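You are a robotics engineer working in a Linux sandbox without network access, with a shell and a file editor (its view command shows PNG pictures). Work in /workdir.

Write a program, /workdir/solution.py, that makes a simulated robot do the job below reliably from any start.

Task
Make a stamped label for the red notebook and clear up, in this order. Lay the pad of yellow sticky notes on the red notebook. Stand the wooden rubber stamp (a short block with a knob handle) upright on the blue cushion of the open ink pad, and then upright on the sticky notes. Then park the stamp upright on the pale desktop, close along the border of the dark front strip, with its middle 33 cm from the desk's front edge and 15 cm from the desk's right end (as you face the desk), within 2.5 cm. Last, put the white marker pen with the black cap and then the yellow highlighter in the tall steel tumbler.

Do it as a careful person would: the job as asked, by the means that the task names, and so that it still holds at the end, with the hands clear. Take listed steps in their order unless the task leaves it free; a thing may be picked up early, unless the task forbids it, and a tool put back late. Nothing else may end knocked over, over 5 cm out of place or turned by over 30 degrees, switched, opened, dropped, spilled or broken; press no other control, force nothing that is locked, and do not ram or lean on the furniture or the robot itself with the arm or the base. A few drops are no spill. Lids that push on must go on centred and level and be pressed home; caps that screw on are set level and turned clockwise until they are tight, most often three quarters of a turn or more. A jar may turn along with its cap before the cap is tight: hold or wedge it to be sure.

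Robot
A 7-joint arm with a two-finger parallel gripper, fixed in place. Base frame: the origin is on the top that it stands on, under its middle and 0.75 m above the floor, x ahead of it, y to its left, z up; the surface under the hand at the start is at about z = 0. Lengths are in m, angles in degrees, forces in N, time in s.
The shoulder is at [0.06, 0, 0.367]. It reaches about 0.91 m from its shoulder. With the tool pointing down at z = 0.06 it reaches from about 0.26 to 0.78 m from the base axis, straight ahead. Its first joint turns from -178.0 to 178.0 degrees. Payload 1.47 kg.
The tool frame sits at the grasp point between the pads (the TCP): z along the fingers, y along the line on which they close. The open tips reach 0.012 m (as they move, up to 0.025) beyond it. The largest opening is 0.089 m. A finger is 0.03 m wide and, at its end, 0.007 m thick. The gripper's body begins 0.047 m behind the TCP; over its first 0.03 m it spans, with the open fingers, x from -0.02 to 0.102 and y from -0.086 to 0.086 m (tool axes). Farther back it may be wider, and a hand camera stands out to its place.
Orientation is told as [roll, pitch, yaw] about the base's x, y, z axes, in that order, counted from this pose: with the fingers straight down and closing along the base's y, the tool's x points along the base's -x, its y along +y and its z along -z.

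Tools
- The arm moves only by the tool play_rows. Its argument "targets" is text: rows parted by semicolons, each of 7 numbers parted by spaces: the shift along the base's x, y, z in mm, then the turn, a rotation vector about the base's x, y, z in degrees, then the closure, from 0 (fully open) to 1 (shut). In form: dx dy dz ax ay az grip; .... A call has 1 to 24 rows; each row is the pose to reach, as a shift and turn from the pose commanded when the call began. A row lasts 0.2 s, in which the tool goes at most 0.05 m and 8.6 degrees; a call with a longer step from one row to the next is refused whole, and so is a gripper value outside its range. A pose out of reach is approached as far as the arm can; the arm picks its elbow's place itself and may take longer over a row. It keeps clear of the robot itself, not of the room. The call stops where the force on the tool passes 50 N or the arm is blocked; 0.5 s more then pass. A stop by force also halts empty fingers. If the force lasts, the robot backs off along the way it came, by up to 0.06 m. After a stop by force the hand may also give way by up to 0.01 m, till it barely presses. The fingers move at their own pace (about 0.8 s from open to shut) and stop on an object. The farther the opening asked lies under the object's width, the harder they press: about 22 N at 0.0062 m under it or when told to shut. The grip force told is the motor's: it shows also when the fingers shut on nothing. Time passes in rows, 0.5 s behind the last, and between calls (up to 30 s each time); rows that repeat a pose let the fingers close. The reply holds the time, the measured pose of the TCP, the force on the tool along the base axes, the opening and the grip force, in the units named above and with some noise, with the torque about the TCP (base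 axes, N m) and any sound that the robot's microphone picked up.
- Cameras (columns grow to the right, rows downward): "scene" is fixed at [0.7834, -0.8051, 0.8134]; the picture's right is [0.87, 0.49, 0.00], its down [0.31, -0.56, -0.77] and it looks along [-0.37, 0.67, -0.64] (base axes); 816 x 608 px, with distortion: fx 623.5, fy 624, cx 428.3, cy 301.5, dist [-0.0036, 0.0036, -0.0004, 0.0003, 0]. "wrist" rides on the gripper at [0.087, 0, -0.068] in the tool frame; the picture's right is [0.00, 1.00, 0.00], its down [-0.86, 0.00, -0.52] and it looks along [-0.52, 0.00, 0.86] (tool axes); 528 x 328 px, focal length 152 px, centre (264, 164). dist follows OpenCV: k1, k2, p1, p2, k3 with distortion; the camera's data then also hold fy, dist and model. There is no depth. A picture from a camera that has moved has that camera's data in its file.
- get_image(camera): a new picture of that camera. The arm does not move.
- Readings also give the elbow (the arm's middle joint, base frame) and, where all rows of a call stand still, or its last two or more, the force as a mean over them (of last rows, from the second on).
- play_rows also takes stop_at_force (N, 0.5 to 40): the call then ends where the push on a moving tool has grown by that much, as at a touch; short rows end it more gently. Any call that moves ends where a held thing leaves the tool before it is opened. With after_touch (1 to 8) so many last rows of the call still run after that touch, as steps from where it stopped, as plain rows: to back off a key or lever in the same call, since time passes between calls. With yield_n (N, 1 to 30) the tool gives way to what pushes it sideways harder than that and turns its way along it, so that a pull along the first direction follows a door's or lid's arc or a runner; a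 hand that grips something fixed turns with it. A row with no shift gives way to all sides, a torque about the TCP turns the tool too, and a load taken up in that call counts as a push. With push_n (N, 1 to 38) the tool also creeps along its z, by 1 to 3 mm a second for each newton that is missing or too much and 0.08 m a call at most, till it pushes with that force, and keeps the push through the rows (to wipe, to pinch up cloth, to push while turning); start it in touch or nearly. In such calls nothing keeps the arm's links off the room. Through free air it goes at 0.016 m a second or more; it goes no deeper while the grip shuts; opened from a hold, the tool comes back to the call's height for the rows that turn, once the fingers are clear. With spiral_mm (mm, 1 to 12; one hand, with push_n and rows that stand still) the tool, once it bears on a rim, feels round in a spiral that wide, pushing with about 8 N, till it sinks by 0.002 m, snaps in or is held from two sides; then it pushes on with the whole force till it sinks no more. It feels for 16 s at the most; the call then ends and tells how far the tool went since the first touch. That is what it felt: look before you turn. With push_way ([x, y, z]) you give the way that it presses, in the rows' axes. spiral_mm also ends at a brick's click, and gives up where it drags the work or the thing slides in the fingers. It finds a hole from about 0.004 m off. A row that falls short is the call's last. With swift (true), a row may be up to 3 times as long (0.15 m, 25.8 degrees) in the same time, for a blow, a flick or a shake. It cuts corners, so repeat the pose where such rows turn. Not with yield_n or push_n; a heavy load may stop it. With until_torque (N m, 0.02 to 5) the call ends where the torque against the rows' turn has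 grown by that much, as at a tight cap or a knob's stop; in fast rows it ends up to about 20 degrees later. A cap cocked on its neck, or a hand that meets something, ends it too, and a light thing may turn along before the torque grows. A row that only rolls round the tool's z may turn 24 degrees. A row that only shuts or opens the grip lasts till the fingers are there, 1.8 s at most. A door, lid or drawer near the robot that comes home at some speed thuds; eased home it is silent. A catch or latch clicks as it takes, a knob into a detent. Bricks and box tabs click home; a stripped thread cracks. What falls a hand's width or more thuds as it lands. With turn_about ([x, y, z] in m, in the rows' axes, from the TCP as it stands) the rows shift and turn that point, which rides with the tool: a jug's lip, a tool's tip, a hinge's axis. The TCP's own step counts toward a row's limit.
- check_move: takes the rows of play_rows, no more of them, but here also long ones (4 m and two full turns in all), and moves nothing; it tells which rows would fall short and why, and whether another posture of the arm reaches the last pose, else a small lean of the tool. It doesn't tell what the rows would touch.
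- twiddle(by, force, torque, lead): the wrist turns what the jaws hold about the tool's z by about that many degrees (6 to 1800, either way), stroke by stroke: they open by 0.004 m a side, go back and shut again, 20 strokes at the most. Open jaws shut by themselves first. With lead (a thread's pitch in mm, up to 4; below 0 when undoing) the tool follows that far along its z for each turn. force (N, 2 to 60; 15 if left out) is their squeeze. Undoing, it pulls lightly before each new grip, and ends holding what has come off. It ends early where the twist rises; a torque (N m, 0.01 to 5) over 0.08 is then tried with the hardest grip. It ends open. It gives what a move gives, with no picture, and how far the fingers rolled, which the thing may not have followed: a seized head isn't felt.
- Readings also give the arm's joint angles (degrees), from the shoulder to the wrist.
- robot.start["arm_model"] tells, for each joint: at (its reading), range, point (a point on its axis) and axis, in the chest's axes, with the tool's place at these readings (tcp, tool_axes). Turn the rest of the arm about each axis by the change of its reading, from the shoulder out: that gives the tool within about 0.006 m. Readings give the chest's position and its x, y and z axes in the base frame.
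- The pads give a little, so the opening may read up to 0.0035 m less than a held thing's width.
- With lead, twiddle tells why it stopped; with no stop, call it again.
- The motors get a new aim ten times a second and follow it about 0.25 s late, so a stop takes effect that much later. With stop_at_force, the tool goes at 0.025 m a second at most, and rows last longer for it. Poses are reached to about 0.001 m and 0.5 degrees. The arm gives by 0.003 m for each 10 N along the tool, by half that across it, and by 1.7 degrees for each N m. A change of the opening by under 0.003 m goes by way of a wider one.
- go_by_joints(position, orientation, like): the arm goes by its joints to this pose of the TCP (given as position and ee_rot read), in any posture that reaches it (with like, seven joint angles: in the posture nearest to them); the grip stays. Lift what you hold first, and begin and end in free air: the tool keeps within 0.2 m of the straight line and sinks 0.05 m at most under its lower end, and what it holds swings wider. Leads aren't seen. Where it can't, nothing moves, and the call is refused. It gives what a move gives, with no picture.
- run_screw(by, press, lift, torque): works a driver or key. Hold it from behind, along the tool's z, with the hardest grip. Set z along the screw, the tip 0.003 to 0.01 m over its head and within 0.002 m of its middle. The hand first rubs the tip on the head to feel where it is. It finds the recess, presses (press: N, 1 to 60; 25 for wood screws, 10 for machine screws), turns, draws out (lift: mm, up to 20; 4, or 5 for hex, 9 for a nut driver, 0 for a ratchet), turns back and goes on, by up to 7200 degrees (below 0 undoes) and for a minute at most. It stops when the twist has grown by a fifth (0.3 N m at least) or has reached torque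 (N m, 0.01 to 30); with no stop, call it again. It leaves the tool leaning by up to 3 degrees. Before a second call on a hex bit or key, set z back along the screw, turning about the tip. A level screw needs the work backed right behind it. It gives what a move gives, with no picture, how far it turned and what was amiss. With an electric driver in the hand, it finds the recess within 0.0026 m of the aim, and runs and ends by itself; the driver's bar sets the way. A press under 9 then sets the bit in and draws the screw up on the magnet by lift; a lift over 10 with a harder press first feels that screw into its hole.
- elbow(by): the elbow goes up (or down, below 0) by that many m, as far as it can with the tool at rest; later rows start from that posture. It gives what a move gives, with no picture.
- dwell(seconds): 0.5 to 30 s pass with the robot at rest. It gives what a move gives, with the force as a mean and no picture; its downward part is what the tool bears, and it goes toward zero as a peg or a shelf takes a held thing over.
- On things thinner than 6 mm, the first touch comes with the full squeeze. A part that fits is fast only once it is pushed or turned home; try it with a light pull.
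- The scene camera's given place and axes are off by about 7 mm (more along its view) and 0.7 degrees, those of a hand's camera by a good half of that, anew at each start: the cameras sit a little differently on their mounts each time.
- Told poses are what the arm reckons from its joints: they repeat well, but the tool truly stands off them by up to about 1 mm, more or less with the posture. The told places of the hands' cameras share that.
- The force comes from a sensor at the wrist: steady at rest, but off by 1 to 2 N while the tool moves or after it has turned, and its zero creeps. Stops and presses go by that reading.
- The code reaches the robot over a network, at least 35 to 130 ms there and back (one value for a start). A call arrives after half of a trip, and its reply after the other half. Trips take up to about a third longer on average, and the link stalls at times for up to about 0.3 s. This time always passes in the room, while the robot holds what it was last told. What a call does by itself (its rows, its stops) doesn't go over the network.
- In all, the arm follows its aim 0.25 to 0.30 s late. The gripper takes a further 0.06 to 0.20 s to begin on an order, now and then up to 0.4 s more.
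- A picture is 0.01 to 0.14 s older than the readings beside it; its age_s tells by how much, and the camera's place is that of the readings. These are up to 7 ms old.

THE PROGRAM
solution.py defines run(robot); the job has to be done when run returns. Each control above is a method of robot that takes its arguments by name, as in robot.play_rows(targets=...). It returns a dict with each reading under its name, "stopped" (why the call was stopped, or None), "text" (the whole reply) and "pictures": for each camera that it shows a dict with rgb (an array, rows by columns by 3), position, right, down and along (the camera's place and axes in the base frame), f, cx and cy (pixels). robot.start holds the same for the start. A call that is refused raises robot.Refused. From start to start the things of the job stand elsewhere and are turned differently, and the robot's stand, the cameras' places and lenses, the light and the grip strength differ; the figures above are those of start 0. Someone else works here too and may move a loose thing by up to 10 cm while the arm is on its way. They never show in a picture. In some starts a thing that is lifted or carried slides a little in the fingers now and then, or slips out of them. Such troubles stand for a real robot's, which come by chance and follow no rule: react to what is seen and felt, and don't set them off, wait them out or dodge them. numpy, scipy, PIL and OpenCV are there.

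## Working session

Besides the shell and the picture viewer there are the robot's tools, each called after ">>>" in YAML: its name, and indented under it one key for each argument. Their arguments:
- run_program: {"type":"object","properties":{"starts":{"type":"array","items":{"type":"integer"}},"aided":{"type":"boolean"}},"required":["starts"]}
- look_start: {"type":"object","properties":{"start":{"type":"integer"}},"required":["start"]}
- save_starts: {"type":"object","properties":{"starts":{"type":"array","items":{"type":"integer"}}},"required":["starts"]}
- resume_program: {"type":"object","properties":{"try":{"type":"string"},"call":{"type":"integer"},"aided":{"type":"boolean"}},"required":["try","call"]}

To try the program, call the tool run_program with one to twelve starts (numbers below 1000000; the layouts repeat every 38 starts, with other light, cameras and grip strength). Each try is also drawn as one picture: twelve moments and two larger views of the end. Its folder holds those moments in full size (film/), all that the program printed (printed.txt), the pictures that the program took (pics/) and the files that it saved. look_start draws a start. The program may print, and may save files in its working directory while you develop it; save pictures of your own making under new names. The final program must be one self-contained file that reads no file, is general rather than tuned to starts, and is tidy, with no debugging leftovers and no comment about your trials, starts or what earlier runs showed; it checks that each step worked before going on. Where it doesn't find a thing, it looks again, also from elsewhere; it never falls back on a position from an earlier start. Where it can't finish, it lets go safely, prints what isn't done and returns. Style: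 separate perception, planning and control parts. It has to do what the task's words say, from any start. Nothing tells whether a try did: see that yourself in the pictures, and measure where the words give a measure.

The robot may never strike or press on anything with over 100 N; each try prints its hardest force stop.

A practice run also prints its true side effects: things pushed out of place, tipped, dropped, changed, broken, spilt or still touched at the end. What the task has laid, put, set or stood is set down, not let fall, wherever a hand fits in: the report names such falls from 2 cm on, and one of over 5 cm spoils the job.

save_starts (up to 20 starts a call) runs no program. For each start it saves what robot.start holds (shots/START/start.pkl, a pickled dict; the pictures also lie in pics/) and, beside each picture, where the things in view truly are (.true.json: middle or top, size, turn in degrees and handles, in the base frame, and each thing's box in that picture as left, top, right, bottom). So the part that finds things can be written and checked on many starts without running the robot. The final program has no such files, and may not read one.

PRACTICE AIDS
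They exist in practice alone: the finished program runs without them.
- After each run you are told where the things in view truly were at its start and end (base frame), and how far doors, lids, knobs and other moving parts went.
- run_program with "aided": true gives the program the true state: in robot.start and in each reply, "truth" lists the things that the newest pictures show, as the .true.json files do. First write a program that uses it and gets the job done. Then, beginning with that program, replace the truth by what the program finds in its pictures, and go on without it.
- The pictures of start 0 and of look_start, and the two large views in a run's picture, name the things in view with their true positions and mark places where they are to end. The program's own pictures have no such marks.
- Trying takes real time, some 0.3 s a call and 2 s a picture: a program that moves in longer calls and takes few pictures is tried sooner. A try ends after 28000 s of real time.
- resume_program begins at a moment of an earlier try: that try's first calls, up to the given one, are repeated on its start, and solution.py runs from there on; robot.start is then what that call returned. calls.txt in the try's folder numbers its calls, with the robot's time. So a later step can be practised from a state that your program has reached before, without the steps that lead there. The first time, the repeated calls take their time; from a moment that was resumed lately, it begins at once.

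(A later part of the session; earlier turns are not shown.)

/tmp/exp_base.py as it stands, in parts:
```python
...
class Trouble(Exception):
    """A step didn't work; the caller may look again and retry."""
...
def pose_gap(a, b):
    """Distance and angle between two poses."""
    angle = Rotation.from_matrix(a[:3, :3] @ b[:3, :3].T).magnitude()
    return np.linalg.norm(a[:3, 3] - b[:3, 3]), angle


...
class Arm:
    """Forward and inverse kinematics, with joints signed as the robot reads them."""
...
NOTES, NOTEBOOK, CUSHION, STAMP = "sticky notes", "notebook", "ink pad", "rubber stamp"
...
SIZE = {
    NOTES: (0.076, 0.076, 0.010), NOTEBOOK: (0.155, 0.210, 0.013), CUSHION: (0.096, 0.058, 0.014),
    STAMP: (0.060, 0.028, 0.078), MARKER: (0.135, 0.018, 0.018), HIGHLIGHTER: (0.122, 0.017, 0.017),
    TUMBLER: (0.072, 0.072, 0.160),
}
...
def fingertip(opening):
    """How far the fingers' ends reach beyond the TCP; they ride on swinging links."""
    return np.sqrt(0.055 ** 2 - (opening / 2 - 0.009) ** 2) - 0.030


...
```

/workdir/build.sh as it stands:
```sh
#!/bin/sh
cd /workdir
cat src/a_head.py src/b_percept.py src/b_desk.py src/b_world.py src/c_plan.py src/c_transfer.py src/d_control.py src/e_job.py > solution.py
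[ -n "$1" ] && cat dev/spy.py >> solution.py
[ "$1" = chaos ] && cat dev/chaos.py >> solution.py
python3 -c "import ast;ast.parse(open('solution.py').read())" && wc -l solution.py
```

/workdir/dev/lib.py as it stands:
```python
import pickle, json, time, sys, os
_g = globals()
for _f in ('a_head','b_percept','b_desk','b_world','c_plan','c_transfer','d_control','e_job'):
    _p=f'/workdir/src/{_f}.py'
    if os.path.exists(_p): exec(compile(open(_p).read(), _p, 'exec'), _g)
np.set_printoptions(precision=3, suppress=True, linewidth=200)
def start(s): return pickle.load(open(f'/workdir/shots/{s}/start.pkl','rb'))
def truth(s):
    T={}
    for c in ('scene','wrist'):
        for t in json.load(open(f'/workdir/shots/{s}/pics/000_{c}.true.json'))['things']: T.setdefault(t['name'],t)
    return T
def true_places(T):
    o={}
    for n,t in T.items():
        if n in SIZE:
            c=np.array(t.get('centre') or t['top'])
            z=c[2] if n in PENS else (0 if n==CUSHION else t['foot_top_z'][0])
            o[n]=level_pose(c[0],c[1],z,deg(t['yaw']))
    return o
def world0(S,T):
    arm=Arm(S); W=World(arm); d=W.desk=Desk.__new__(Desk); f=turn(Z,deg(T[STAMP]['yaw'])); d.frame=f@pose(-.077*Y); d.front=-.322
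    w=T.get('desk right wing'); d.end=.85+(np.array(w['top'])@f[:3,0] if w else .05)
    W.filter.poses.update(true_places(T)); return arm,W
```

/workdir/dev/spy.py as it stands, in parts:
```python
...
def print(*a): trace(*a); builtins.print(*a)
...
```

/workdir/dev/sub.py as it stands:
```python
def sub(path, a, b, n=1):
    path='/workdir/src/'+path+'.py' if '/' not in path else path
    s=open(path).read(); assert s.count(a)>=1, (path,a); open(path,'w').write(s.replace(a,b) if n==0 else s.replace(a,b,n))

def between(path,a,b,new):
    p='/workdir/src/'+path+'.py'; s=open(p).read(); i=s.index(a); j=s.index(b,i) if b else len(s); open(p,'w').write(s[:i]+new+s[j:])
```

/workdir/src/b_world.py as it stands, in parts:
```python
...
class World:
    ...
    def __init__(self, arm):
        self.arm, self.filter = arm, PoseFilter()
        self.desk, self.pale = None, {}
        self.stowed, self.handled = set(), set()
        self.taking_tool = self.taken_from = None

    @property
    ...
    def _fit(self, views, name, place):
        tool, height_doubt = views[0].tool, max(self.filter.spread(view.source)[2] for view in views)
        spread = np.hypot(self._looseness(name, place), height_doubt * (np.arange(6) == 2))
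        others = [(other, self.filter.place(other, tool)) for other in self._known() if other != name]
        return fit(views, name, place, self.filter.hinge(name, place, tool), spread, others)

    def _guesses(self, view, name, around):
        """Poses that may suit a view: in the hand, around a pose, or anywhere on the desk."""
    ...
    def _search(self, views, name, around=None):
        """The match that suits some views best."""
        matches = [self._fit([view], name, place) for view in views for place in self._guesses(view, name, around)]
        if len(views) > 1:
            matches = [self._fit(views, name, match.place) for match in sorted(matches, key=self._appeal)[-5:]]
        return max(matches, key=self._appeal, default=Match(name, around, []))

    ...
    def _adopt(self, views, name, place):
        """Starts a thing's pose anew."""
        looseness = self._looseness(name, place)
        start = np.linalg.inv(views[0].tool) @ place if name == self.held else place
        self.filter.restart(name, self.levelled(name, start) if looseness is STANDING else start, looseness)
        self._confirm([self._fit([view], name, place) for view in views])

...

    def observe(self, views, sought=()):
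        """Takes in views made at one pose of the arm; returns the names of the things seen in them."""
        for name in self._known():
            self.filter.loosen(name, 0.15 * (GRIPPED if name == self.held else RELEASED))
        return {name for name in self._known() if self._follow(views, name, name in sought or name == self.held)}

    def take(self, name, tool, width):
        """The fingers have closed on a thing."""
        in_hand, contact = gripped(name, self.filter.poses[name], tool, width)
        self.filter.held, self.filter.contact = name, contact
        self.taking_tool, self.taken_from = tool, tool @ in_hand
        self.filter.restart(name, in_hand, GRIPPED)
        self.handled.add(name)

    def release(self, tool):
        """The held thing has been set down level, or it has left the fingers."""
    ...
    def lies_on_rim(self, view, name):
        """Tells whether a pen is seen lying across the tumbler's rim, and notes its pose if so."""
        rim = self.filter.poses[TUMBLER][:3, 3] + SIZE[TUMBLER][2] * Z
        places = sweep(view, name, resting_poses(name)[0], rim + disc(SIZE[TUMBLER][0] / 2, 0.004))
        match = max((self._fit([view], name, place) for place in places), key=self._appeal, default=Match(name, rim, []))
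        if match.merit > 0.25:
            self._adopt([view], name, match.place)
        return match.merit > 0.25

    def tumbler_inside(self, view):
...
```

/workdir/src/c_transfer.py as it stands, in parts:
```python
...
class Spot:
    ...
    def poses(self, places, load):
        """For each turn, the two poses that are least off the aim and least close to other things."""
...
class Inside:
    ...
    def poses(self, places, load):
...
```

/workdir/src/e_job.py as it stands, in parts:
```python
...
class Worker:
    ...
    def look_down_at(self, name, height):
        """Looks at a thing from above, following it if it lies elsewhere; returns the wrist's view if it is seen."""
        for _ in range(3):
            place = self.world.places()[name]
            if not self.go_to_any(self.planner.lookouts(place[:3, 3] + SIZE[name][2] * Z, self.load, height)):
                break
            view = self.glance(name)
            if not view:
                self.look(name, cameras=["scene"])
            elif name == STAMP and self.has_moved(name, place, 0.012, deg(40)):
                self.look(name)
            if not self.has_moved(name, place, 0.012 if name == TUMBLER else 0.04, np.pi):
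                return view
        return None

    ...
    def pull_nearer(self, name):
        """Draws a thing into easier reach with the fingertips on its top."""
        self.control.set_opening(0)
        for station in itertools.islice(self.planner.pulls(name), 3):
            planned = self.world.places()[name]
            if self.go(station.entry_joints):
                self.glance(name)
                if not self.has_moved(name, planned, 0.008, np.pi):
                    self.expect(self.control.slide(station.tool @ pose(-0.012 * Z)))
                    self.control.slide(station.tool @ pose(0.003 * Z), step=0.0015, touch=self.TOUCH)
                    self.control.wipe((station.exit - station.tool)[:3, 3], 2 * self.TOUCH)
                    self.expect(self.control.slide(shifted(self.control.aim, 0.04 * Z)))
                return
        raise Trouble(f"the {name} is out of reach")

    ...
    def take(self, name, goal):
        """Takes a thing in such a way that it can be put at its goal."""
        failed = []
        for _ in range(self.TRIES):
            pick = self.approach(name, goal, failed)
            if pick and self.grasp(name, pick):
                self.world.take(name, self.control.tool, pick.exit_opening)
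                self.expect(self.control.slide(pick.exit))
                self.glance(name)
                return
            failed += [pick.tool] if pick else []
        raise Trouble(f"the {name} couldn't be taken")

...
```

```bash
cd /workdir/dev && export OMP_NUM_THREADS=1 OPENBLAS_NUM_THREADS=1; python3 - <<'E'
from sub import *
sub('b_world','''        if match.merit > 0.25:
            self._adopt([view], name, match.place)
        return match.merit > 0.25
''','''        if match.merit > 0.2:
            self._adopt([view], name, match.place)
        return match.merit > 0.2
''')
sub('b_world','''        self.stowed, self.handled = set(), set()
''','''        self.stowed, self.handled = set(), set()
        self.false_places = {name: [] for name in SIZE}
''')
sub('b_world','''        matches = [self._fit([view], name, place) for view in views for place in self._guesses(view, name, around)]
''','''        matches = [self._fit([view], name, place) for view in views for place in self._guesses(view, name, around)]
        matches = [match for match in matches if all(pose_gap(match.place, place)[0] > 0.04 for place in self.false_places[name])]
''')
sub('b_world','''    def observe(self''','''    def forget(self, name):
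        """Drops a pose that may be an illusion; searches pass over it until the false places are cleared."""
        self.false_places[name].append(self.filter.poses.pop(name))

    def observe(self''')
sub('b_world','''        self.handled.add(name)
''','''        self.handled.add(name)
        self.false_places[name].clear()
''')
sub('e_job','''        if not view:
            raise Trouble(f"the {name} isn't to be seen")''','''        if not view:
            self.world.false_places[name].clear()
            raise Trouble(f"the {name} isn't to be seen")''')
sub('e_job','''        raise Trouble(f"the {name} is out of reach")''','''        self.world.forget(name)
        raise Trouble(f"the {name} is out of reach")''')
sub('e_job','''        raise Trouble(f"the {name} couldn't be taken")''','''        self.world.forget(name)
        raise Trouble(f"the {name} couldn't be taken")''')
E
python3 - <<'E'
from lib import *
import glob
S=start(9); arm=Arm(S); T=truth(9)
for n,t in T.items():
    if n in SIZE or 'desk' in n: print(n,t.get('centre') or t.get('top'),t['yaw'],t['size'])
c=np.array(T[STAMP]['centre']); sh=arm.shoulder; print(sh,S['arm_model']['range'])
for nm,p in (('knob',c*(1,1,0)+.064*Z),('near top edge',c*(1,1,0)+[-.03,0,.021]),('near corner',c*(1,1,0)+[-.03,-.014*np.sign(c[1]),.021])): print(nm,np.linalg.norm(p-sh))
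for op in (0,.03,.045,.089):
    tip=fingertip(op); print(op,'tip',tip,'max reach of tip corner',np.hypot(.293,.0525)+np.hypot(.3425,.0775)+np.hypot(np.hypot(.247+tip,.076+.015),0),'with y',np.hypot(.293,.0525)+np.hypot(.3425,.0775)+np.hypot(.247+tip,.076+np.hypot(.015,op/2)))
for s in range(38):
    T=truth(s)
    if STAMP in T:
        c=np.array(T[STAMP]['centre']); d=np.linalg.norm(c*(1,1,0)+.064*Z-sh)
        if d>.86: print(s,c,round(d,3))
E
```

```text
sticky notes [0.82, -0.206, 0.005] -128.0 [0.076, 0.076, 0.01]
notebook [0.622, -0.32, 0.007] -82.0 [0.155, 0.21, 0.013]
rubber stamp [0.957, -0.023, 0.039] 0.0 [0.062, 0.03, 0.078]
ink pad [0.769, 0.009, 0.014] 109.0 [0.096, 0.058]
desk right wing [0.2, 0.02, 0.0] 0.0 [1.44, 0.22]
marker pen [0.254, -0.047, 0.009] 35.0 [0.135, 0.02, 0.018]
steel tumbler [0.443, 0.112, 0.08] 32.0 [0.074, 0.072, 0.16]
highlighter [0.588, -0.161, 0.009] -41.0 [0.122, 0.017, 0.017]
[ 0.06  -0.     0.367] [[-175.0, 175.0], [-116.0, 118.0], [-175.0, 175.0], [-3.0, 181.0], [-175.0, 175.0], [-95.0, 178.0], [-175.0, 175.0]]
knob 0.946975723025675
near top edge 0.933678756318253
near corner 0.9334403141069062
0 tip 0.024258639865002145 max reach of tip corner 0.9349409337542586 with y 0.9349409337542586
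0.03 tip 0.02467174773134658 max reach of tip corner 0.9353326202627692 with y 0.9373661997343602
0.045 tip 0.023317445550213672 max reach of tip corner 0.9340487699994731 with y 0.9381158199948763
0.089 tip 0.01200892762258994 max reach of tip corner 0.923354960628239 with y 0.9355389448860264
2 [ 0.844 -0.247  0.039] 0.876
9 [ 0.957 -0.023  0.039] 0.947
10 [ 0.871 -0.23   0.039] 0.896
15 [ 0.836 -0.26   0.039] 0.873
29 [ 0.891 -0.158  0.039] 0.898
```

```bash
cd /workdir && ./build.sh dev; cd dev; export OMP_NUM_THREADS=1 OPENBLAS_NUM_THREADS=1; (nice python3 rg.py new > /tmp/rg_new.txt 2>&1 &)
```

```text
2281 solution.py
```

>>> run_program:
  starts: [99,102,103,104,105,106,107,108,109,110,112]
  aided: true

```text
start 99: the program ran to its end; ended at 400 s after 219 calls; force stops 0; side effects: none; picture: runs/025_start99/film.png
truly, at the start (base frame, m): sticky notes middle [0.776, -0.353, 0.005], turned 158.0 degrees; notebook middle [0.335, -0.194, 0.007], turned -86.0 degrees; rubber stamp middle [0.622, -0.347, 0.039], turned 0.0 degrees; ink pad top [0.736, 0.109, 0.014], turned -121.0 degrees; desk right wing top [0.1, 0.02, 0.0], turned 0.0 degrees; marker pen middle [0.532, -0.008, 0.009], turned -103.0 degrees; steel tumbler middle [0.309, 0.12, 0.08], turned 93.0 degrees; highlighter middle [0.239, -0.01, 0.009], turned 126.0 degrees
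truly, at the end (base frame, m): sticky notes middle [0.338, -0.198, 0.018], turned -166.0 degrees; notebook middle [0.335, -0.194, 0.007], turned -86.0 degrees; rubber stamp middle [0.8, -0.058, 0.039], turned 177.0 degrees; ink pad top [0.736, 0.108, 0.014], turned -121.0 degrees; desk right wing top [0.1, 0.02, 0.0], turned 0.0 degrees; marker pen middle [0.317, 0.118, 0.072], turned 179.0 degrees; steel tumbler middle [0.309, 0.12, 0.08], turned 93.0 degrees; highlighter middle [0.293, 0.128, 0.065], turned 145.0 degrees
truly, parts that move: disc write button slides from 0 (shut) to 2 (open) mm: -0 at the start, -0 to -0 on the way, -0 at the end; right charger spring contact slides from 0 (shut) to 4 (open) mm: -0 at the start, -0 to -0 on the way, -0 at the end; black disc case lid turns from 0 (shut) to 170 (open) degrees: -0 at the start, -0 to -0 on the way, -0 at the end; white disc case lid turns from 0 (shut) to 170 (open) degrees: -0 at the start, -0 to -0 on the way, -0 at the end; disc writer lid turns from 0 (shut) to 100 (open) degrees: -0 at the start, -0 to -0 on the way, -0 at the end; left charger spring contact slides from 0 (shut) to 4 (open) mm: -0 at the start, -0 to -0 on the way, -0 at the end
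Trouble: the rubber stamp slipped out of the fingers.
Trouble: the rubber stamp slipped out of the fingers.
Trouble: the marker pen slipped out of the fingers.
Trouble: the highlighter slipped out of the fingers.

start 102: the program ran to its end; ended at 271 s after 155 calls; force stops 0; side effects: none; picture: runs/025_start102/film.png
truly, at the start (base frame, m): sticky notes middle [0.798, -0.339, 0.005], turned 167.0 degrees; notebook middle [0.485, -0.121, 0.007], turned 94.0 degrees; rubber stamp middle [0.825, -0.076, 0.039], turned 0.0 degrees; ink pad top [0.632, 0.04, 0.014], turned 29.0 degrees; desk right wing top [0.1, 0.02, 0.0], turned 0.0 degrees; marker pen middle [0.216, -0.081, 0.009], turned 25.0 degrees; steel tumbler middle [0.308, 0.066, 0.08], turned -117.0 degrees; highlighter middle [0.286, -0.26, 0.009], turned 8.0 degrees
truly, at the end (base frame, m): sticky notes middle [0.486, -0.121, 0.018], turned -95.0 degrees; notebook middle [0.485, -0.121, 0.007], turned 94.0 degrees; rubber stamp middle [0.801, -0.06, 0.039], turned 1.0 degrees; ink pad top [0.633, 0.04, 0.014], turned 29.0 degrees; desk right wing top [0.1, 0.02, 0.0], turned 0.0 degrees; steel tumbler middle [0.308, 0.066, 0.08], turned -117.0 degrees
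truly, parts that move: right charger spring contact slides from 0 (shut) to 4 (open) mm: -0 at the start, -0 to -0 on the way, -0 at the end; disc write button slides from 0 (shut) to 2 (open) mm: -0 at the start, -0 to -0 on the way, -0 at the end; black disc case lid turns from 0 (shut) to 170 (open) degrees: -0 at the start, -0 to -0 on the way, -0 at the end; white disc case lid turns from 0 (shut) to 170 (open) degrees: -0 at the start, -0 to -0 on the way, -0 at the end; disc writer lid turns from 0 (shut) to 100 (open) degrees: -0 at the start, -0 to -0 on the way, -0 at the end; left charger spring contact slides from 0 (shut) to 4 (open) mm: -0 at the start, -0 to -0 on the way, -0 at the end

start 103: the program ran to its end; ended at 270 s after 147 calls; force stops 0; side effects: none; picture: runs/025_start103/film.png
truly, at the start (base frame, m): sticky notes middle [0.783, -0.298, 0.005], turned -32.0 degrees; notebook middle [0.533, -0.301, 0.007], turned 134.0 degrees; rubber stamp middle [0.629, 0.007, 0.039], turned 0.0 degrees; ink pad top [0.825, 0.042, 0.014], turned 81.0 degrees; desk right wing top [0.1, 0.02, 0.0], turned 0.0 degrees; marker pen middle [0.182, 0.042, 0.009], turned 139.0 degrees; steel tumbler middle [0.394, 0.039, 0.08], turned -80.0 degrees; highlighter middle [0.491, -0.077, 0.009], turned 150.0 degrees; rechargeable cell middle [0.488, 0.184, 0.007], turned 5.0 degrees; rechargeable cell middle [0.467, 0.199, 0.007], turned -6.0 degrees
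truly, at the end (base frame, m): sticky notes middle [0.531, -0.299, 0.018], turned -137.0 degrees; notebook middle [0.533, -0.301, 0.007], turned 133.0 degrees; rubber stamp middle [0.801, -0.059, 0.039], turned 0.0 degrees; ink pad top [0.825, 0.041, 0.014], turned 81.0 degrees; desk right wing top [0.1, 0.02, 0.0], turned 0.0 degrees; marker pen middle [0.398, 0.04, 0.072], turned -155.0 degrees; steel tumbler middle [0.394, 0.039, 0.08], turned -80.0 degrees; highlighter middle [0.381, 0.051, 0.065], turned 162.0 degrees
truly, parts that move: disc write button slides from 0 (shut) to 2 (open) mm: -0 at the start, -0 to -0 on the way, -0 at the end; black disc case lid turns from 0 (shut) to 170 (open) degrees: -0 at the start, -0 to -0 on the way, -0 at the end; right charger spring contact slides from 0 (shut) to 4 (open) mm: -0 at the start, -0 to -0 on the way, -0 at the end; white disc case lid turns from 0 (shut) to 170 (open) degrees: -0 at the start, -0 to -0 on the way, -0 at the end; disc writer lid turns from 0 (shut) to 100 (open) degrees: -0 at the start, -0 to -0 on the way, -0 at the end; left charger spring contact slides from 0 (shut) to 4 (open) mm: -0 at the start, -0 to -0 on the way, -0 at the end

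start 104: the program ran to its end; ended at 266 s after 149 calls; force stops 0; side effects: none; picture: runs/025_start104/film.png
truly, at the start (base frame, m): sticky notes middle [0.767, 0.44, 0.005], turned 4.0 degrees; notebook middle [0.511, 0.138, 0.007], turned -122.0 degrees; rubber stamp middle [0.743, 0.324, 0.039], turned 45.0 degrees; ink pad top [0.442, 0.491, 0.014], turned 113.0 degrees; marker pen middle [0.261, 0.354, 0.009], turned -141.0 degrees; steel tumbler middle [0.315, 0.223, 0.08], turned 171.0 degrees; highlighter middle [0.346, -0.074, 0.009], turned 132.0 degrees; disc write button middle [0.031, 0.314, 0.032], slid to -0.0 (shut 0.0, open 0.002); disc writer lid middle [-0.073, 0.341, 0.048], turned to -0.0 degrees (shut 0.0, open 100.0); battery charger middle [0.079, 0.487, 0.012], turned 45.0 degrees; rechargeable cell middle [0.189, 0.471, 0.007], turned 39.0 degrees
truly, at the end (base frame, m): sticky notes middle [0.507, 0.137, 0.018], turned -102.0 degrees; notebook middle [0.511, 0.138, 0.007], turned -122.0 degrees; rubber stamp middle [0.609, 0.524, 0.039], turned 45.0 degrees; ink pad top [0.441, 0.492, 0.014], turned 113.0 degrees; desk right wing top [0.057, 0.085, 0.0], turned 45.0 degrees; marker pen middle [0.319, 0.224, 0.072], turned -155.0 degrees; steel tumbler middle [0.315, 0.223, 0.08], turned 171.0 degrees; highlighter middle [0.296, 0.226, 0.065], turned 162.0 degrees
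truly, parts that move: disc write button slides from 0 (shut) to 2 (open) mm: -0 at the start, -0 to -0 on the way, -0 at the end; disc writer lid turns from 0 (shut) to 100 (open) degrees: -0 at the start, -0 to -0 on the way, -0 at the end; black disc case lid turns from 0 (shut) to 170 (open) degrees: -0 at the start, -0 to -0 on the way, -0 at the end; right charger spring contact slides from 0 (shut) to 4 (open) mm: -0 at the start, -0 to -0 on the way, -0 at the end; left charger spring contact slides from 0 (shut) to 4 (open) mm: -0 at the start, -0 to -0 on the way, -0 at the end; white disc case lid turns from 0 (shut) to 170 (open) degrees: -0 at the start, -0 to -0 on the way, -0 at the end

start 105: the program ran to its end; ended at 259 s after 147 calls; force stops 0; side effects: none; picture: runs/025_start105/film.png
truly, at the start (base frame, m): sticky notes middle [0.741, -0.318, 0.005], turned 91.0 degrees; notebook middle [0.47, -0.091, 0.007], turned -94.0 degrees; rubber stamp middle [0.891, -0.158, 0.039], turned 0.0 degrees; ink pad top [0.657, 0.082, 0.014], turned -174.0 degrees; desk right wing top [0.1, 0.02, 0.0], turned 0.0 degrees; marker pen middle [0.244, -0.087, 0.009], turned 98.0 degrees; steel tumbler middle [0.365, 0.104, 0.08], turned 150.0 degrees; highlighter middle [0.349, -0.373, 0.009], turned -18.0 degrees; disc write button middle [0.244, 0.2, 0.032], slid to -0.0 (shut 0.0, open 0.002); rechargeable cell middle [0.467, 0.199, 0.007], turned -6.0 degrees; rechargeable cell middle [0.488, 0.184, 0.007], turned 5.0 degrees
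truly, at the end (base frame, m): sticky notes middle [0.47, -0.096, 0.018], turned -173.0 degrees; notebook middle [0.47, -0.091, 0.007], turned -94.0 degrees; rubber stamp middle [0.799, -0.059, 0.039], turned 0.0 degrees; ink pad top [0.658, 0.082, 0.014], turned -174.0 degrees; desk right wing top [0.1, 0.02, 0.0], turned 0.0 degrees; steel tumbler middle [0.365, 0.104, 0.08], turned 150.0 degrees
truly, parts that move: disc write button slides from 0 (shut) to 2 (open) mm: -0 at the start, -0 to -0 on the way, -0 at the end; right charger spring contact slides from 0 (shut) to 4 (open) mm: -0 at the start, -0 to -0 on the way, -0 at the end; black disc case lid turns from 0 (shut) to 170 (open) degrees: -0 at the start, -0 to -0 on the way, -0 at the end; white disc case lid turns from 0 (shut) to 170 (open) degrees: -0 at the start, -0 to -0 on the way, -0 at the end; left charger spring contact slides from 0 (shut) to 4 (open) mm: -0 at the start, -0 to -0 on the way, -0 at the end; disc writer lid turns from 0 (shut) to 100 (open) degrees: -0 at the start, -0 to -0 on the way, -0 at the end

start 106: the program ran to its end; ended at 428 s after 254 calls; force stops 0; side effects: none; picture: runs/025_start106/film.png
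truly, at the start (base frame, m): sticky notes middle [0.775, -0.236, 0.005], turned 23.0 degrees; notebook middle [0.512, -0.157, 0.007], turned 24.0 degrees; rubber stamp middle [0.673, -0.07, 0.039], turned 0.0 degrees; ink pad top [0.697, 0.111, 0.014], turned 170.0 degrees; marker pen middle [0.316, 0.086, 0.009], turned -128.0 degrees; steel tumbler middle [0.496, 0.05, 0.08], turned -173.0 degrees; highlighter middle [0.327, -0.329, 0.009], turned 137.0 degrees
truly, at the end (base frame, m): sticky notes middle [0.515, -0.156, 0.018], turned 105.0 degrees; notebook middle [0.512, -0.157, 0.007], turned 25.0 degrees; rubber stamp middle [0.75, -0.059, 0.039], turned 180.0 degrees; ink pad top [0.697, 0.115, 0.014], turned 170.0 degrees; marker pen middle [0.501, 0.053, 0.072], turned -68.0 degrees; steel tumbler middle [0.496, 0.05, 0.08], turned -173.0 degrees; highlighter middle [0.485, 0.065, 0.065], turned 82.0 degrees
truly, parts that move: black disc case lid turns from 0 (shut) to 170 (open) degrees: -0 at the start, -0 to -0 on the way, -0 at the end; right charger spring contact slides from 0 (shut) to 4 (open) mm: -0 at the start, -0 to -0 on the way, -0 at the end; white disc case lid turns from 0 (shut) to 170 (open) degrees: -0 at the start, -0 to -0 on the way, -0 at the end; disc write button slides from 0 (shut) to 2 (open) mm: -0 at the start, -0 to -0 on the way, -0 at the end; disc writer lid turns from 0 (shut) to 100 (open) degrees: -0 at the start, -0 to -0 on the way, -0 at the end; left charger spring contact slides from 0 (shut) to 4 (open) mm: -0 at the start, -0 to -0 on the way, -0 at the end
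Trouble: the rubber stamp slipped out of the fingers.
Trouble: there is no way to put down the rubber stamp.
Trouble: the rubber stamp isn't where it should be.
   MOVED ink pad [0.697 0.111 0.014] 170.0 -> [0.699 0.115 0.014] 169.0

start 107: the program ran to its end; ended at 264 s after 147 calls; force stops 0; side effects: none; picture: runs/025_start107/film.png
truly, at the start (base frame, m): sticky notes middle [0.575, -0.214, 0.005], turned 170.0 degrees; notebook middle [0.408, -0.306, 0.007], turned 179.0 degrees; rubber stamp middle [0.799, 0.06, 0.039], turned 0.0 degrees; ink pad top [0.682, 0.054, 0.014], turned 169.0 degrees; desk right wing top [0.15, 0.02, 0.0], turned 0.0 degrees; marker pen middle [0.395, -0.071, 0.009], turned -91.0 degrees; steel tumbler middle [0.504, 0.018, 0.08], turned -27.0 degrees; highlighter middle [0.253, -0.281, 0.009], turned -126.0 degrees
truly, at the end (base frame, m): sticky notes middle [0.405, -0.304, 0.018], turned 179.0 degrees; notebook middle [0.408, -0.306, 0.007], turned 179.0 degrees; rubber stamp middle [0.852, -0.06, 0.039], turned -180.0 degrees; ink pad top [0.681, 0.054, 0.014], turned 169.0 degrees; desk right wing top [0.15, 0.02, 0.0], turned 0.0 degrees; marker pen middle [0.505, 0.019, 0.072], turned 79.0 degrees; steel tumbler middle [0.504, 0.018, 0.08], turned -27.0 degrees; highlighter middle [0.487, 0.034, 0.065], turned -79.0 degrees
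truly, parts that move: disc write button slides from 0 (shut) to 2 (open) mm: -0 at the start, -0 to -0 on the way, -0 at the end; right charger spring contact slides from 0 (shut) to 4 (open) mm: -0 at the start, -0 to -0 on the way, -0 at the end; left charger spring contact slides from 0 (shut) to 4 (open) mm: -0 at the start, -0 to -0 on the way, -0 at the end; black disc case lid turns from 0 (shut) to 170 (open) degrees: -0 at the start, -0 to -0 on the way, -0 at the end; white disc case lid turns from 0 (shut) to 170 (open) degrees: -0 at the start, -0 to -0 on the way, -0 at the end; disc writer lid turns from 0 (shut) to 100 (open) degrees: -0 at the start, -0 to -0 on the way, -0 at the end

start 108: the program ran to its end; ended at 262 s after 151 calls; force stops 0; side effects: none; picture: runs/025_start108/film.png
truly, at the start (base frame, m): sticky notes middle [0.779, -0.204, 0.005], turned 105.0 degrees; notebook middle [0.474, -0.189, 0.007], turned -2.0 degrees; rubber stamp middle [0.648, -0.281, 0.039], turned 0.0 degrees; ink pad top [0.643, 0.109, 0.014], turned 134.0 degrees; marker pen middle [0.219, 0.036, 0.009], turned -30.0 degrees; steel tumbler middle [0.453, 0.093, 0.08], turned 152.0 degrees; highlighter middle [0.336, -0.35, 0.009], turned 100.0 degrees
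truly, at the end (base frame, m): sticky notes middle [0.476, -0.188, 0.018], turned 177.0 degrees; notebook middle [0.474, -0.189, 0.007], turned -2.0 degrees; rubber stamp middle [0.75, -0.06, 0.039], turned -180.0 degrees; ink pad top [0.643, 0.109, 0.014], turned 134.0 degrees; marker pen middle [0.464, 0.099, 0.071], turned 29.0 degrees; steel tumbler middle [0.453, 0.093, 0.08], turned 152.0 degrees; highlighter middle [0.445, 0.086, 0.063], turned -63.0 degrees
truly, parts that move: black disc case lid turns from 0 (shut) to 170 (open) degrees: -0 at the start, -0 to -0 on the way, -0 at the end; right charger spring contact slides from 0 (shut) to 4 (open) mm: -0 at the start, -0 to -0 on the way, -0 at the end; white disc case lid turns from 0 (shut) to 170 (open) degrees: -0 at the start, -0 to -0 on the way, -0 at the end; left charger spring contact slides from 0 (shut) to 4 (open) mm: -0 at the start, -0 to -0 on the way, -0 at the end; disc write button slides from 0 (shut) to 2 (open) mm: -0 at the start, -0 to -0 on the way, -0 at the end; disc writer lid turns from 0 (shut) to 100 (open) degrees: -0 at the start, -0 to -0 on the way, -0 at the end

start 109: the program ran to its end; ended at 287 s after 184 calls; force stops 0; side effects: none; picture: runs/025_start109/film.png
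truly, at the start (base frame, m): sticky notes middle [0.839, -0.277, 0.005], turned 23.0 degrees; notebook middle [0.506, -0.277, 0.007], turned -153.0 degrees; rubber stamp middle [0.635, -0.118, 0.039], turned 0.0 degrees; ink pad top [0.756, 0.055, 0.014], turned -57.0 degrees; desk right wing top [0.1, 0.02, 0.0], turned 0.0 degrees; marker pen middle [0.327, -0.044, 0.009], turned -58.0 degrees; steel tumbler middle [0.515, -0.057, 0.08], turned -10.0 degrees; highlighter middle [0.26, 0.099, 0.009], turned 79.0 degrees
truly, at the end (base frame, m): sticky notes middle [0.504, -0.28, 0.018], turned -63.0 degrees; notebook middle [0.506, -0.277, 0.007], turned -153.0 degrees; rubber stamp middle [0.801, -0.058, 0.039], turned -180.0 degrees; ink pad top [0.756, 0.055, 0.014], turned -57.0 degrees; desk right wing top [0.1, 0.02, 0.0], turned 0.0 degrees; marker pen middle [0.528, -0.059, 0.072], turned 5.0 degrees; steel tumbler middle [0.515, -0.057, 0.08], turned -10.0 degrees; highlighter middle [0.506, -0.045, 0.065], turned -114.0 degrees
truly, parts that move: right charger spring contact slides from 0 (shut) to 4 (open) mm: -0 at the start, -0 to -0 on the way, -0 at the end; disc write button slides from 0 (shut) to 2 (open) mm: -0 at the start, -0 to -0 on the way, -0 at the end; black disc case lid turns from 0 (shut) to 170 (open) degrees: -0 at the start, -0 to -0 on the way, -0 at the end; white disc case lid turns from 0 (shut) to 170 (open) degrees: -0 at the start, -0 to -0 on the way, -0 at the end; disc writer lid turns from 0 (shut) to 100 (open) degrees: -0 at the start, -0 to -0 on the way, -0 at the end; left charger spring contact slides from 0 (shut) to 4 (open) mm: -0 at the start, -0 to -0 on the way, -0 at the end

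start 110: the program ran to its end; ended at 257 s after 153 calls; force stops 0; side effects: none; picture: runs/025_start110/film.png
truly, at the start (base frame, m): sticky notes middle [0.492, -0.69, 0.005], turned 62.0 degrees; notebook middle [0.19, -0.565, 0.007], turned -108.0 degrees; rubber stamp middle [0.481, -0.524, 0.039], turned -45.0 degrees; ink pad top [0.592, -0.486, 0.014], turned 26.0 degrees; desk right wing top [0.12, -0.092, 0.0], turned -45.0 degrees; marker pen middle [0.357, -0.237, 0.009], turned 165.0 degrees; steel tumbler middle [0.323, -0.391, 0.08], turned -123.0 degrees; highlighter middle [0.22, -0.146, 0.009], turned 63.0 degrees
truly, at the end (base frame, m): sticky notes middle [0.19, -0.565, 0.018], turned -107.0 degrees; notebook middle [0.19, -0.565, 0.007], turned -108.0 degrees; rubber stamp middle [0.558, -0.643, 0.039], turned 135.0 degrees; ink pad top [0.591, -0.485, 0.014], turned 25.0 degrees; desk right wing top [0.12, -0.092, 0.0], turned -45.0 degrees; marker pen middle [0.328, -0.399, 0.072], turned -99.0 degrees; steel tumbler middle [0.323, -0.391, 0.08], turned -123.0 degrees; highlighter middle [0.329, -0.377, 0.065], turned 11.0 degrees
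truly, parts that move: disc write button slides from 0 (shut) to 2 (open) mm: -0 at the start, -0 to -0 on the way, -0 at the end; disc writer lid turns from 0 (shut) to 100 (open) degrees: -0 at the start, -0 to -0 on the way, -0 at the end; black disc case lid turns from 0 (shut) to 170 (open) degrees: -0 at the start, -0 to -0 on the way, -0 at the end; right charger spring contact slides from 0 (shut) to 4 (open) mm: -0 at the start, -0 to -0 on the way, -0 at the end; left charger spring contact slides from 0 (shut) to 4 (open) mm: -0 at the start, -0 to -0 on the way, -0 at the end; white disc case lid turns from 0 (shut) to 170 (open) degrees: -0 at the start, -0 to -0 on the way, -0 at the end

start 112: the program ran to its end; ended at 427 s after 283 calls; force stops 0; side effects: none; picture: runs/025_start112/film.png
truly, at the start (base frame, m): sticky notes middle [0.786, 0.426, 0.005], turned 115.0 degrees; notebook middle [0.497, 0.125, 0.007], turned -3.0 degrees; rubber stamp middle [0.715, 0.275, 0.039], turned 45.0 degrees; ink pad top [0.479, 0.568, 0.014], turned 98.0 degrees; marker pen middle [0.359, 0.343, 0.009], turned -13.0 degrees; steel tumbler middle [0.274, 0.162, 0.08], turned -132.0 degrees; highlighter middle [0.159, 0.166, 0.009], turned 59.0 degrees
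truly, at the end (base frame, m): sticky notes middle [0.499, 0.086, 0.018], turned -4.0 degrees; notebook middle [0.497, 0.125, 0.007], turned -3.0 degrees; rubber stamp middle [0.606, 0.523, 0.039], turned 44.0 degrees; ink pad top [0.479, 0.567, 0.014], turned 98.0 degrees; desk right wing top [0.057, 0.085, 0.0], turned 45.0 degrees; steel tumbler middle [0.274, 0.162, 0.08], turned -132.0 degrees
truly, parts that move: disc write button slides from 0 (shut) to 2 (open) mm: -0 at the start, -0 to -0 on the way, -0 at the end; right charger spring contact slides from 0 (shut) to 4 (open) mm: -0 at the start, -0 to -0 on the way, -0 at the end; left charger spring contact slides from 0 (shut) to 4 (open) mm: -0 at the start, -0 to -0 on the way, -0 at the end; white disc case lid turns from 0 (shut) to 170 (open) degrees: -0 at the start, -0 to -0 on the way, -0 at the end; black disc case lid turns from 0 (shut) to 170 (open) degrees: -0 at the start, -0 to -0 on the way, -0 at the end; disc writer lid turns from 0 (shut) to 100 (open) degrees: -0 at the start, -0 to -0 on the way, -0 at the end
Trouble: the sticky notes isn't where it should be.
Trouble: the rubber stamp isn't where it should be.
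Trouble: the rubber stamp isn't where it should be.
   MOVED steel tumbler [0.274 0.162 0.08 ] -132.0 -> [0.273 0.158 0.081] -133.0
   MOVED steel tumbler [0.273 0.158 0.081] -133.0 -> [0.274 0.162 0.08 ] -132.0
   MOVED marker pen [0.272 0.149 0.072] -57.0 -> [0.286 0.171 0.072] 20.0
```

```bash
cd /workdir; export OMP_NUM_THREADS=1 OPENBLAS_NUM_THREADS=1; python3 dev/chk.py 025 | cut -c1-420; cat /tmp/rg_new.txt | tail -20; wc -l src/*.py
```

```text
025_start102 | g L | g L | g L | g L | g u1 L 0.409 | g TOUCH#137 u1 L snd 0.158 cpu 77 wall 737
025_start103 | g L | g L | g L | g L | g u1 L 0.098 | g u1 L snd 0.079 cpu 75 wall 720
025_start104 | g L | g L | g L | g L | g u1 L 0.193 | g u1 L 0.096 cpu 74 wall 704
025_start105 | g E#24:not[1,-6,-1] L | g L | g L | g L | g u1 L 0.084 | g u1 L snd 0.132 cpu 77 wall 689
025_start106 | g L | g slip E#47:rub[2,2,6] E#49:rub[2,2,7] E#51:rub[0,1,-8] E#56:rub[8,40,2] g E#72:rub[-1,-6,-4] [there is no way to put down the rubber st] BACK L g u2 L E#110:rub[-7,-8,0] [the rubber stamp isn't where it should be] E#114:rub[2,8,1] E#116:rub[3,10,-4] g moved:ink p TOUCH#123 g L | g L | g L | g u1 L 0.281 | g u1 L 0.118 cpu 116 wall 1018
025_start107 | g L | g L | g L | g L | g u1 L 0.098 | g u1 L 0.101 cpu 79 wall 728
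025_start108 | g L | g L | g L | g L | g L 0.215 | g u1 L 0.439 cpu 76 wall 697
025_start109 | PULL g L | g L | g L | g L | g u1 L 0.289 | g u1 L 0.076 cpu 75 wall 731
025_start110 | g L | g L | g L | g L | g L 0.077 | g u1 L 0.069 cpu 75 wall 690
025_start112 | E#12:sti[-6,1,0] E#14:sti[-6,2,0] g E#27:not[2,-40,0] L [the sticky notes isn't where it should be] g E#46:not[2,-39,-1] E#49:not[2,-38,0] L | g E#71:ink[4,-33,0] E#74:ink[4,-33,0] L [the rubber stamp isn't where it should be] g E#93:ink[4,-31,0] E#93:rub[-3,-8,-17] E#96:ink[4,-32,0] E#96:rub[-3,-7,-18] L [the rubber stamp isn't where it should be] g E#116:ink[4,-31,0] E#116:rub[-3,-10,-16] E#119:ink[4
025_start99 | g L | g L | g L | g slip E#86:rub[7,-2,24] g E#96:rub[-95,44,18] g u1 slip g L | g slip 0.005 g u1 L 0.218 | g slip 0.000 g u1 L 0.112 cpu 98 wall 914
1529
   347 src/a_head.py
    87 src/b_desk.py
   366 src/b_percept.py
   340 src/b_world.py
   262 src/c_plan.py
   311 src/c_transfer.py
   115 src/d_control.py
   383 src/e_job.py
  2211 total
```

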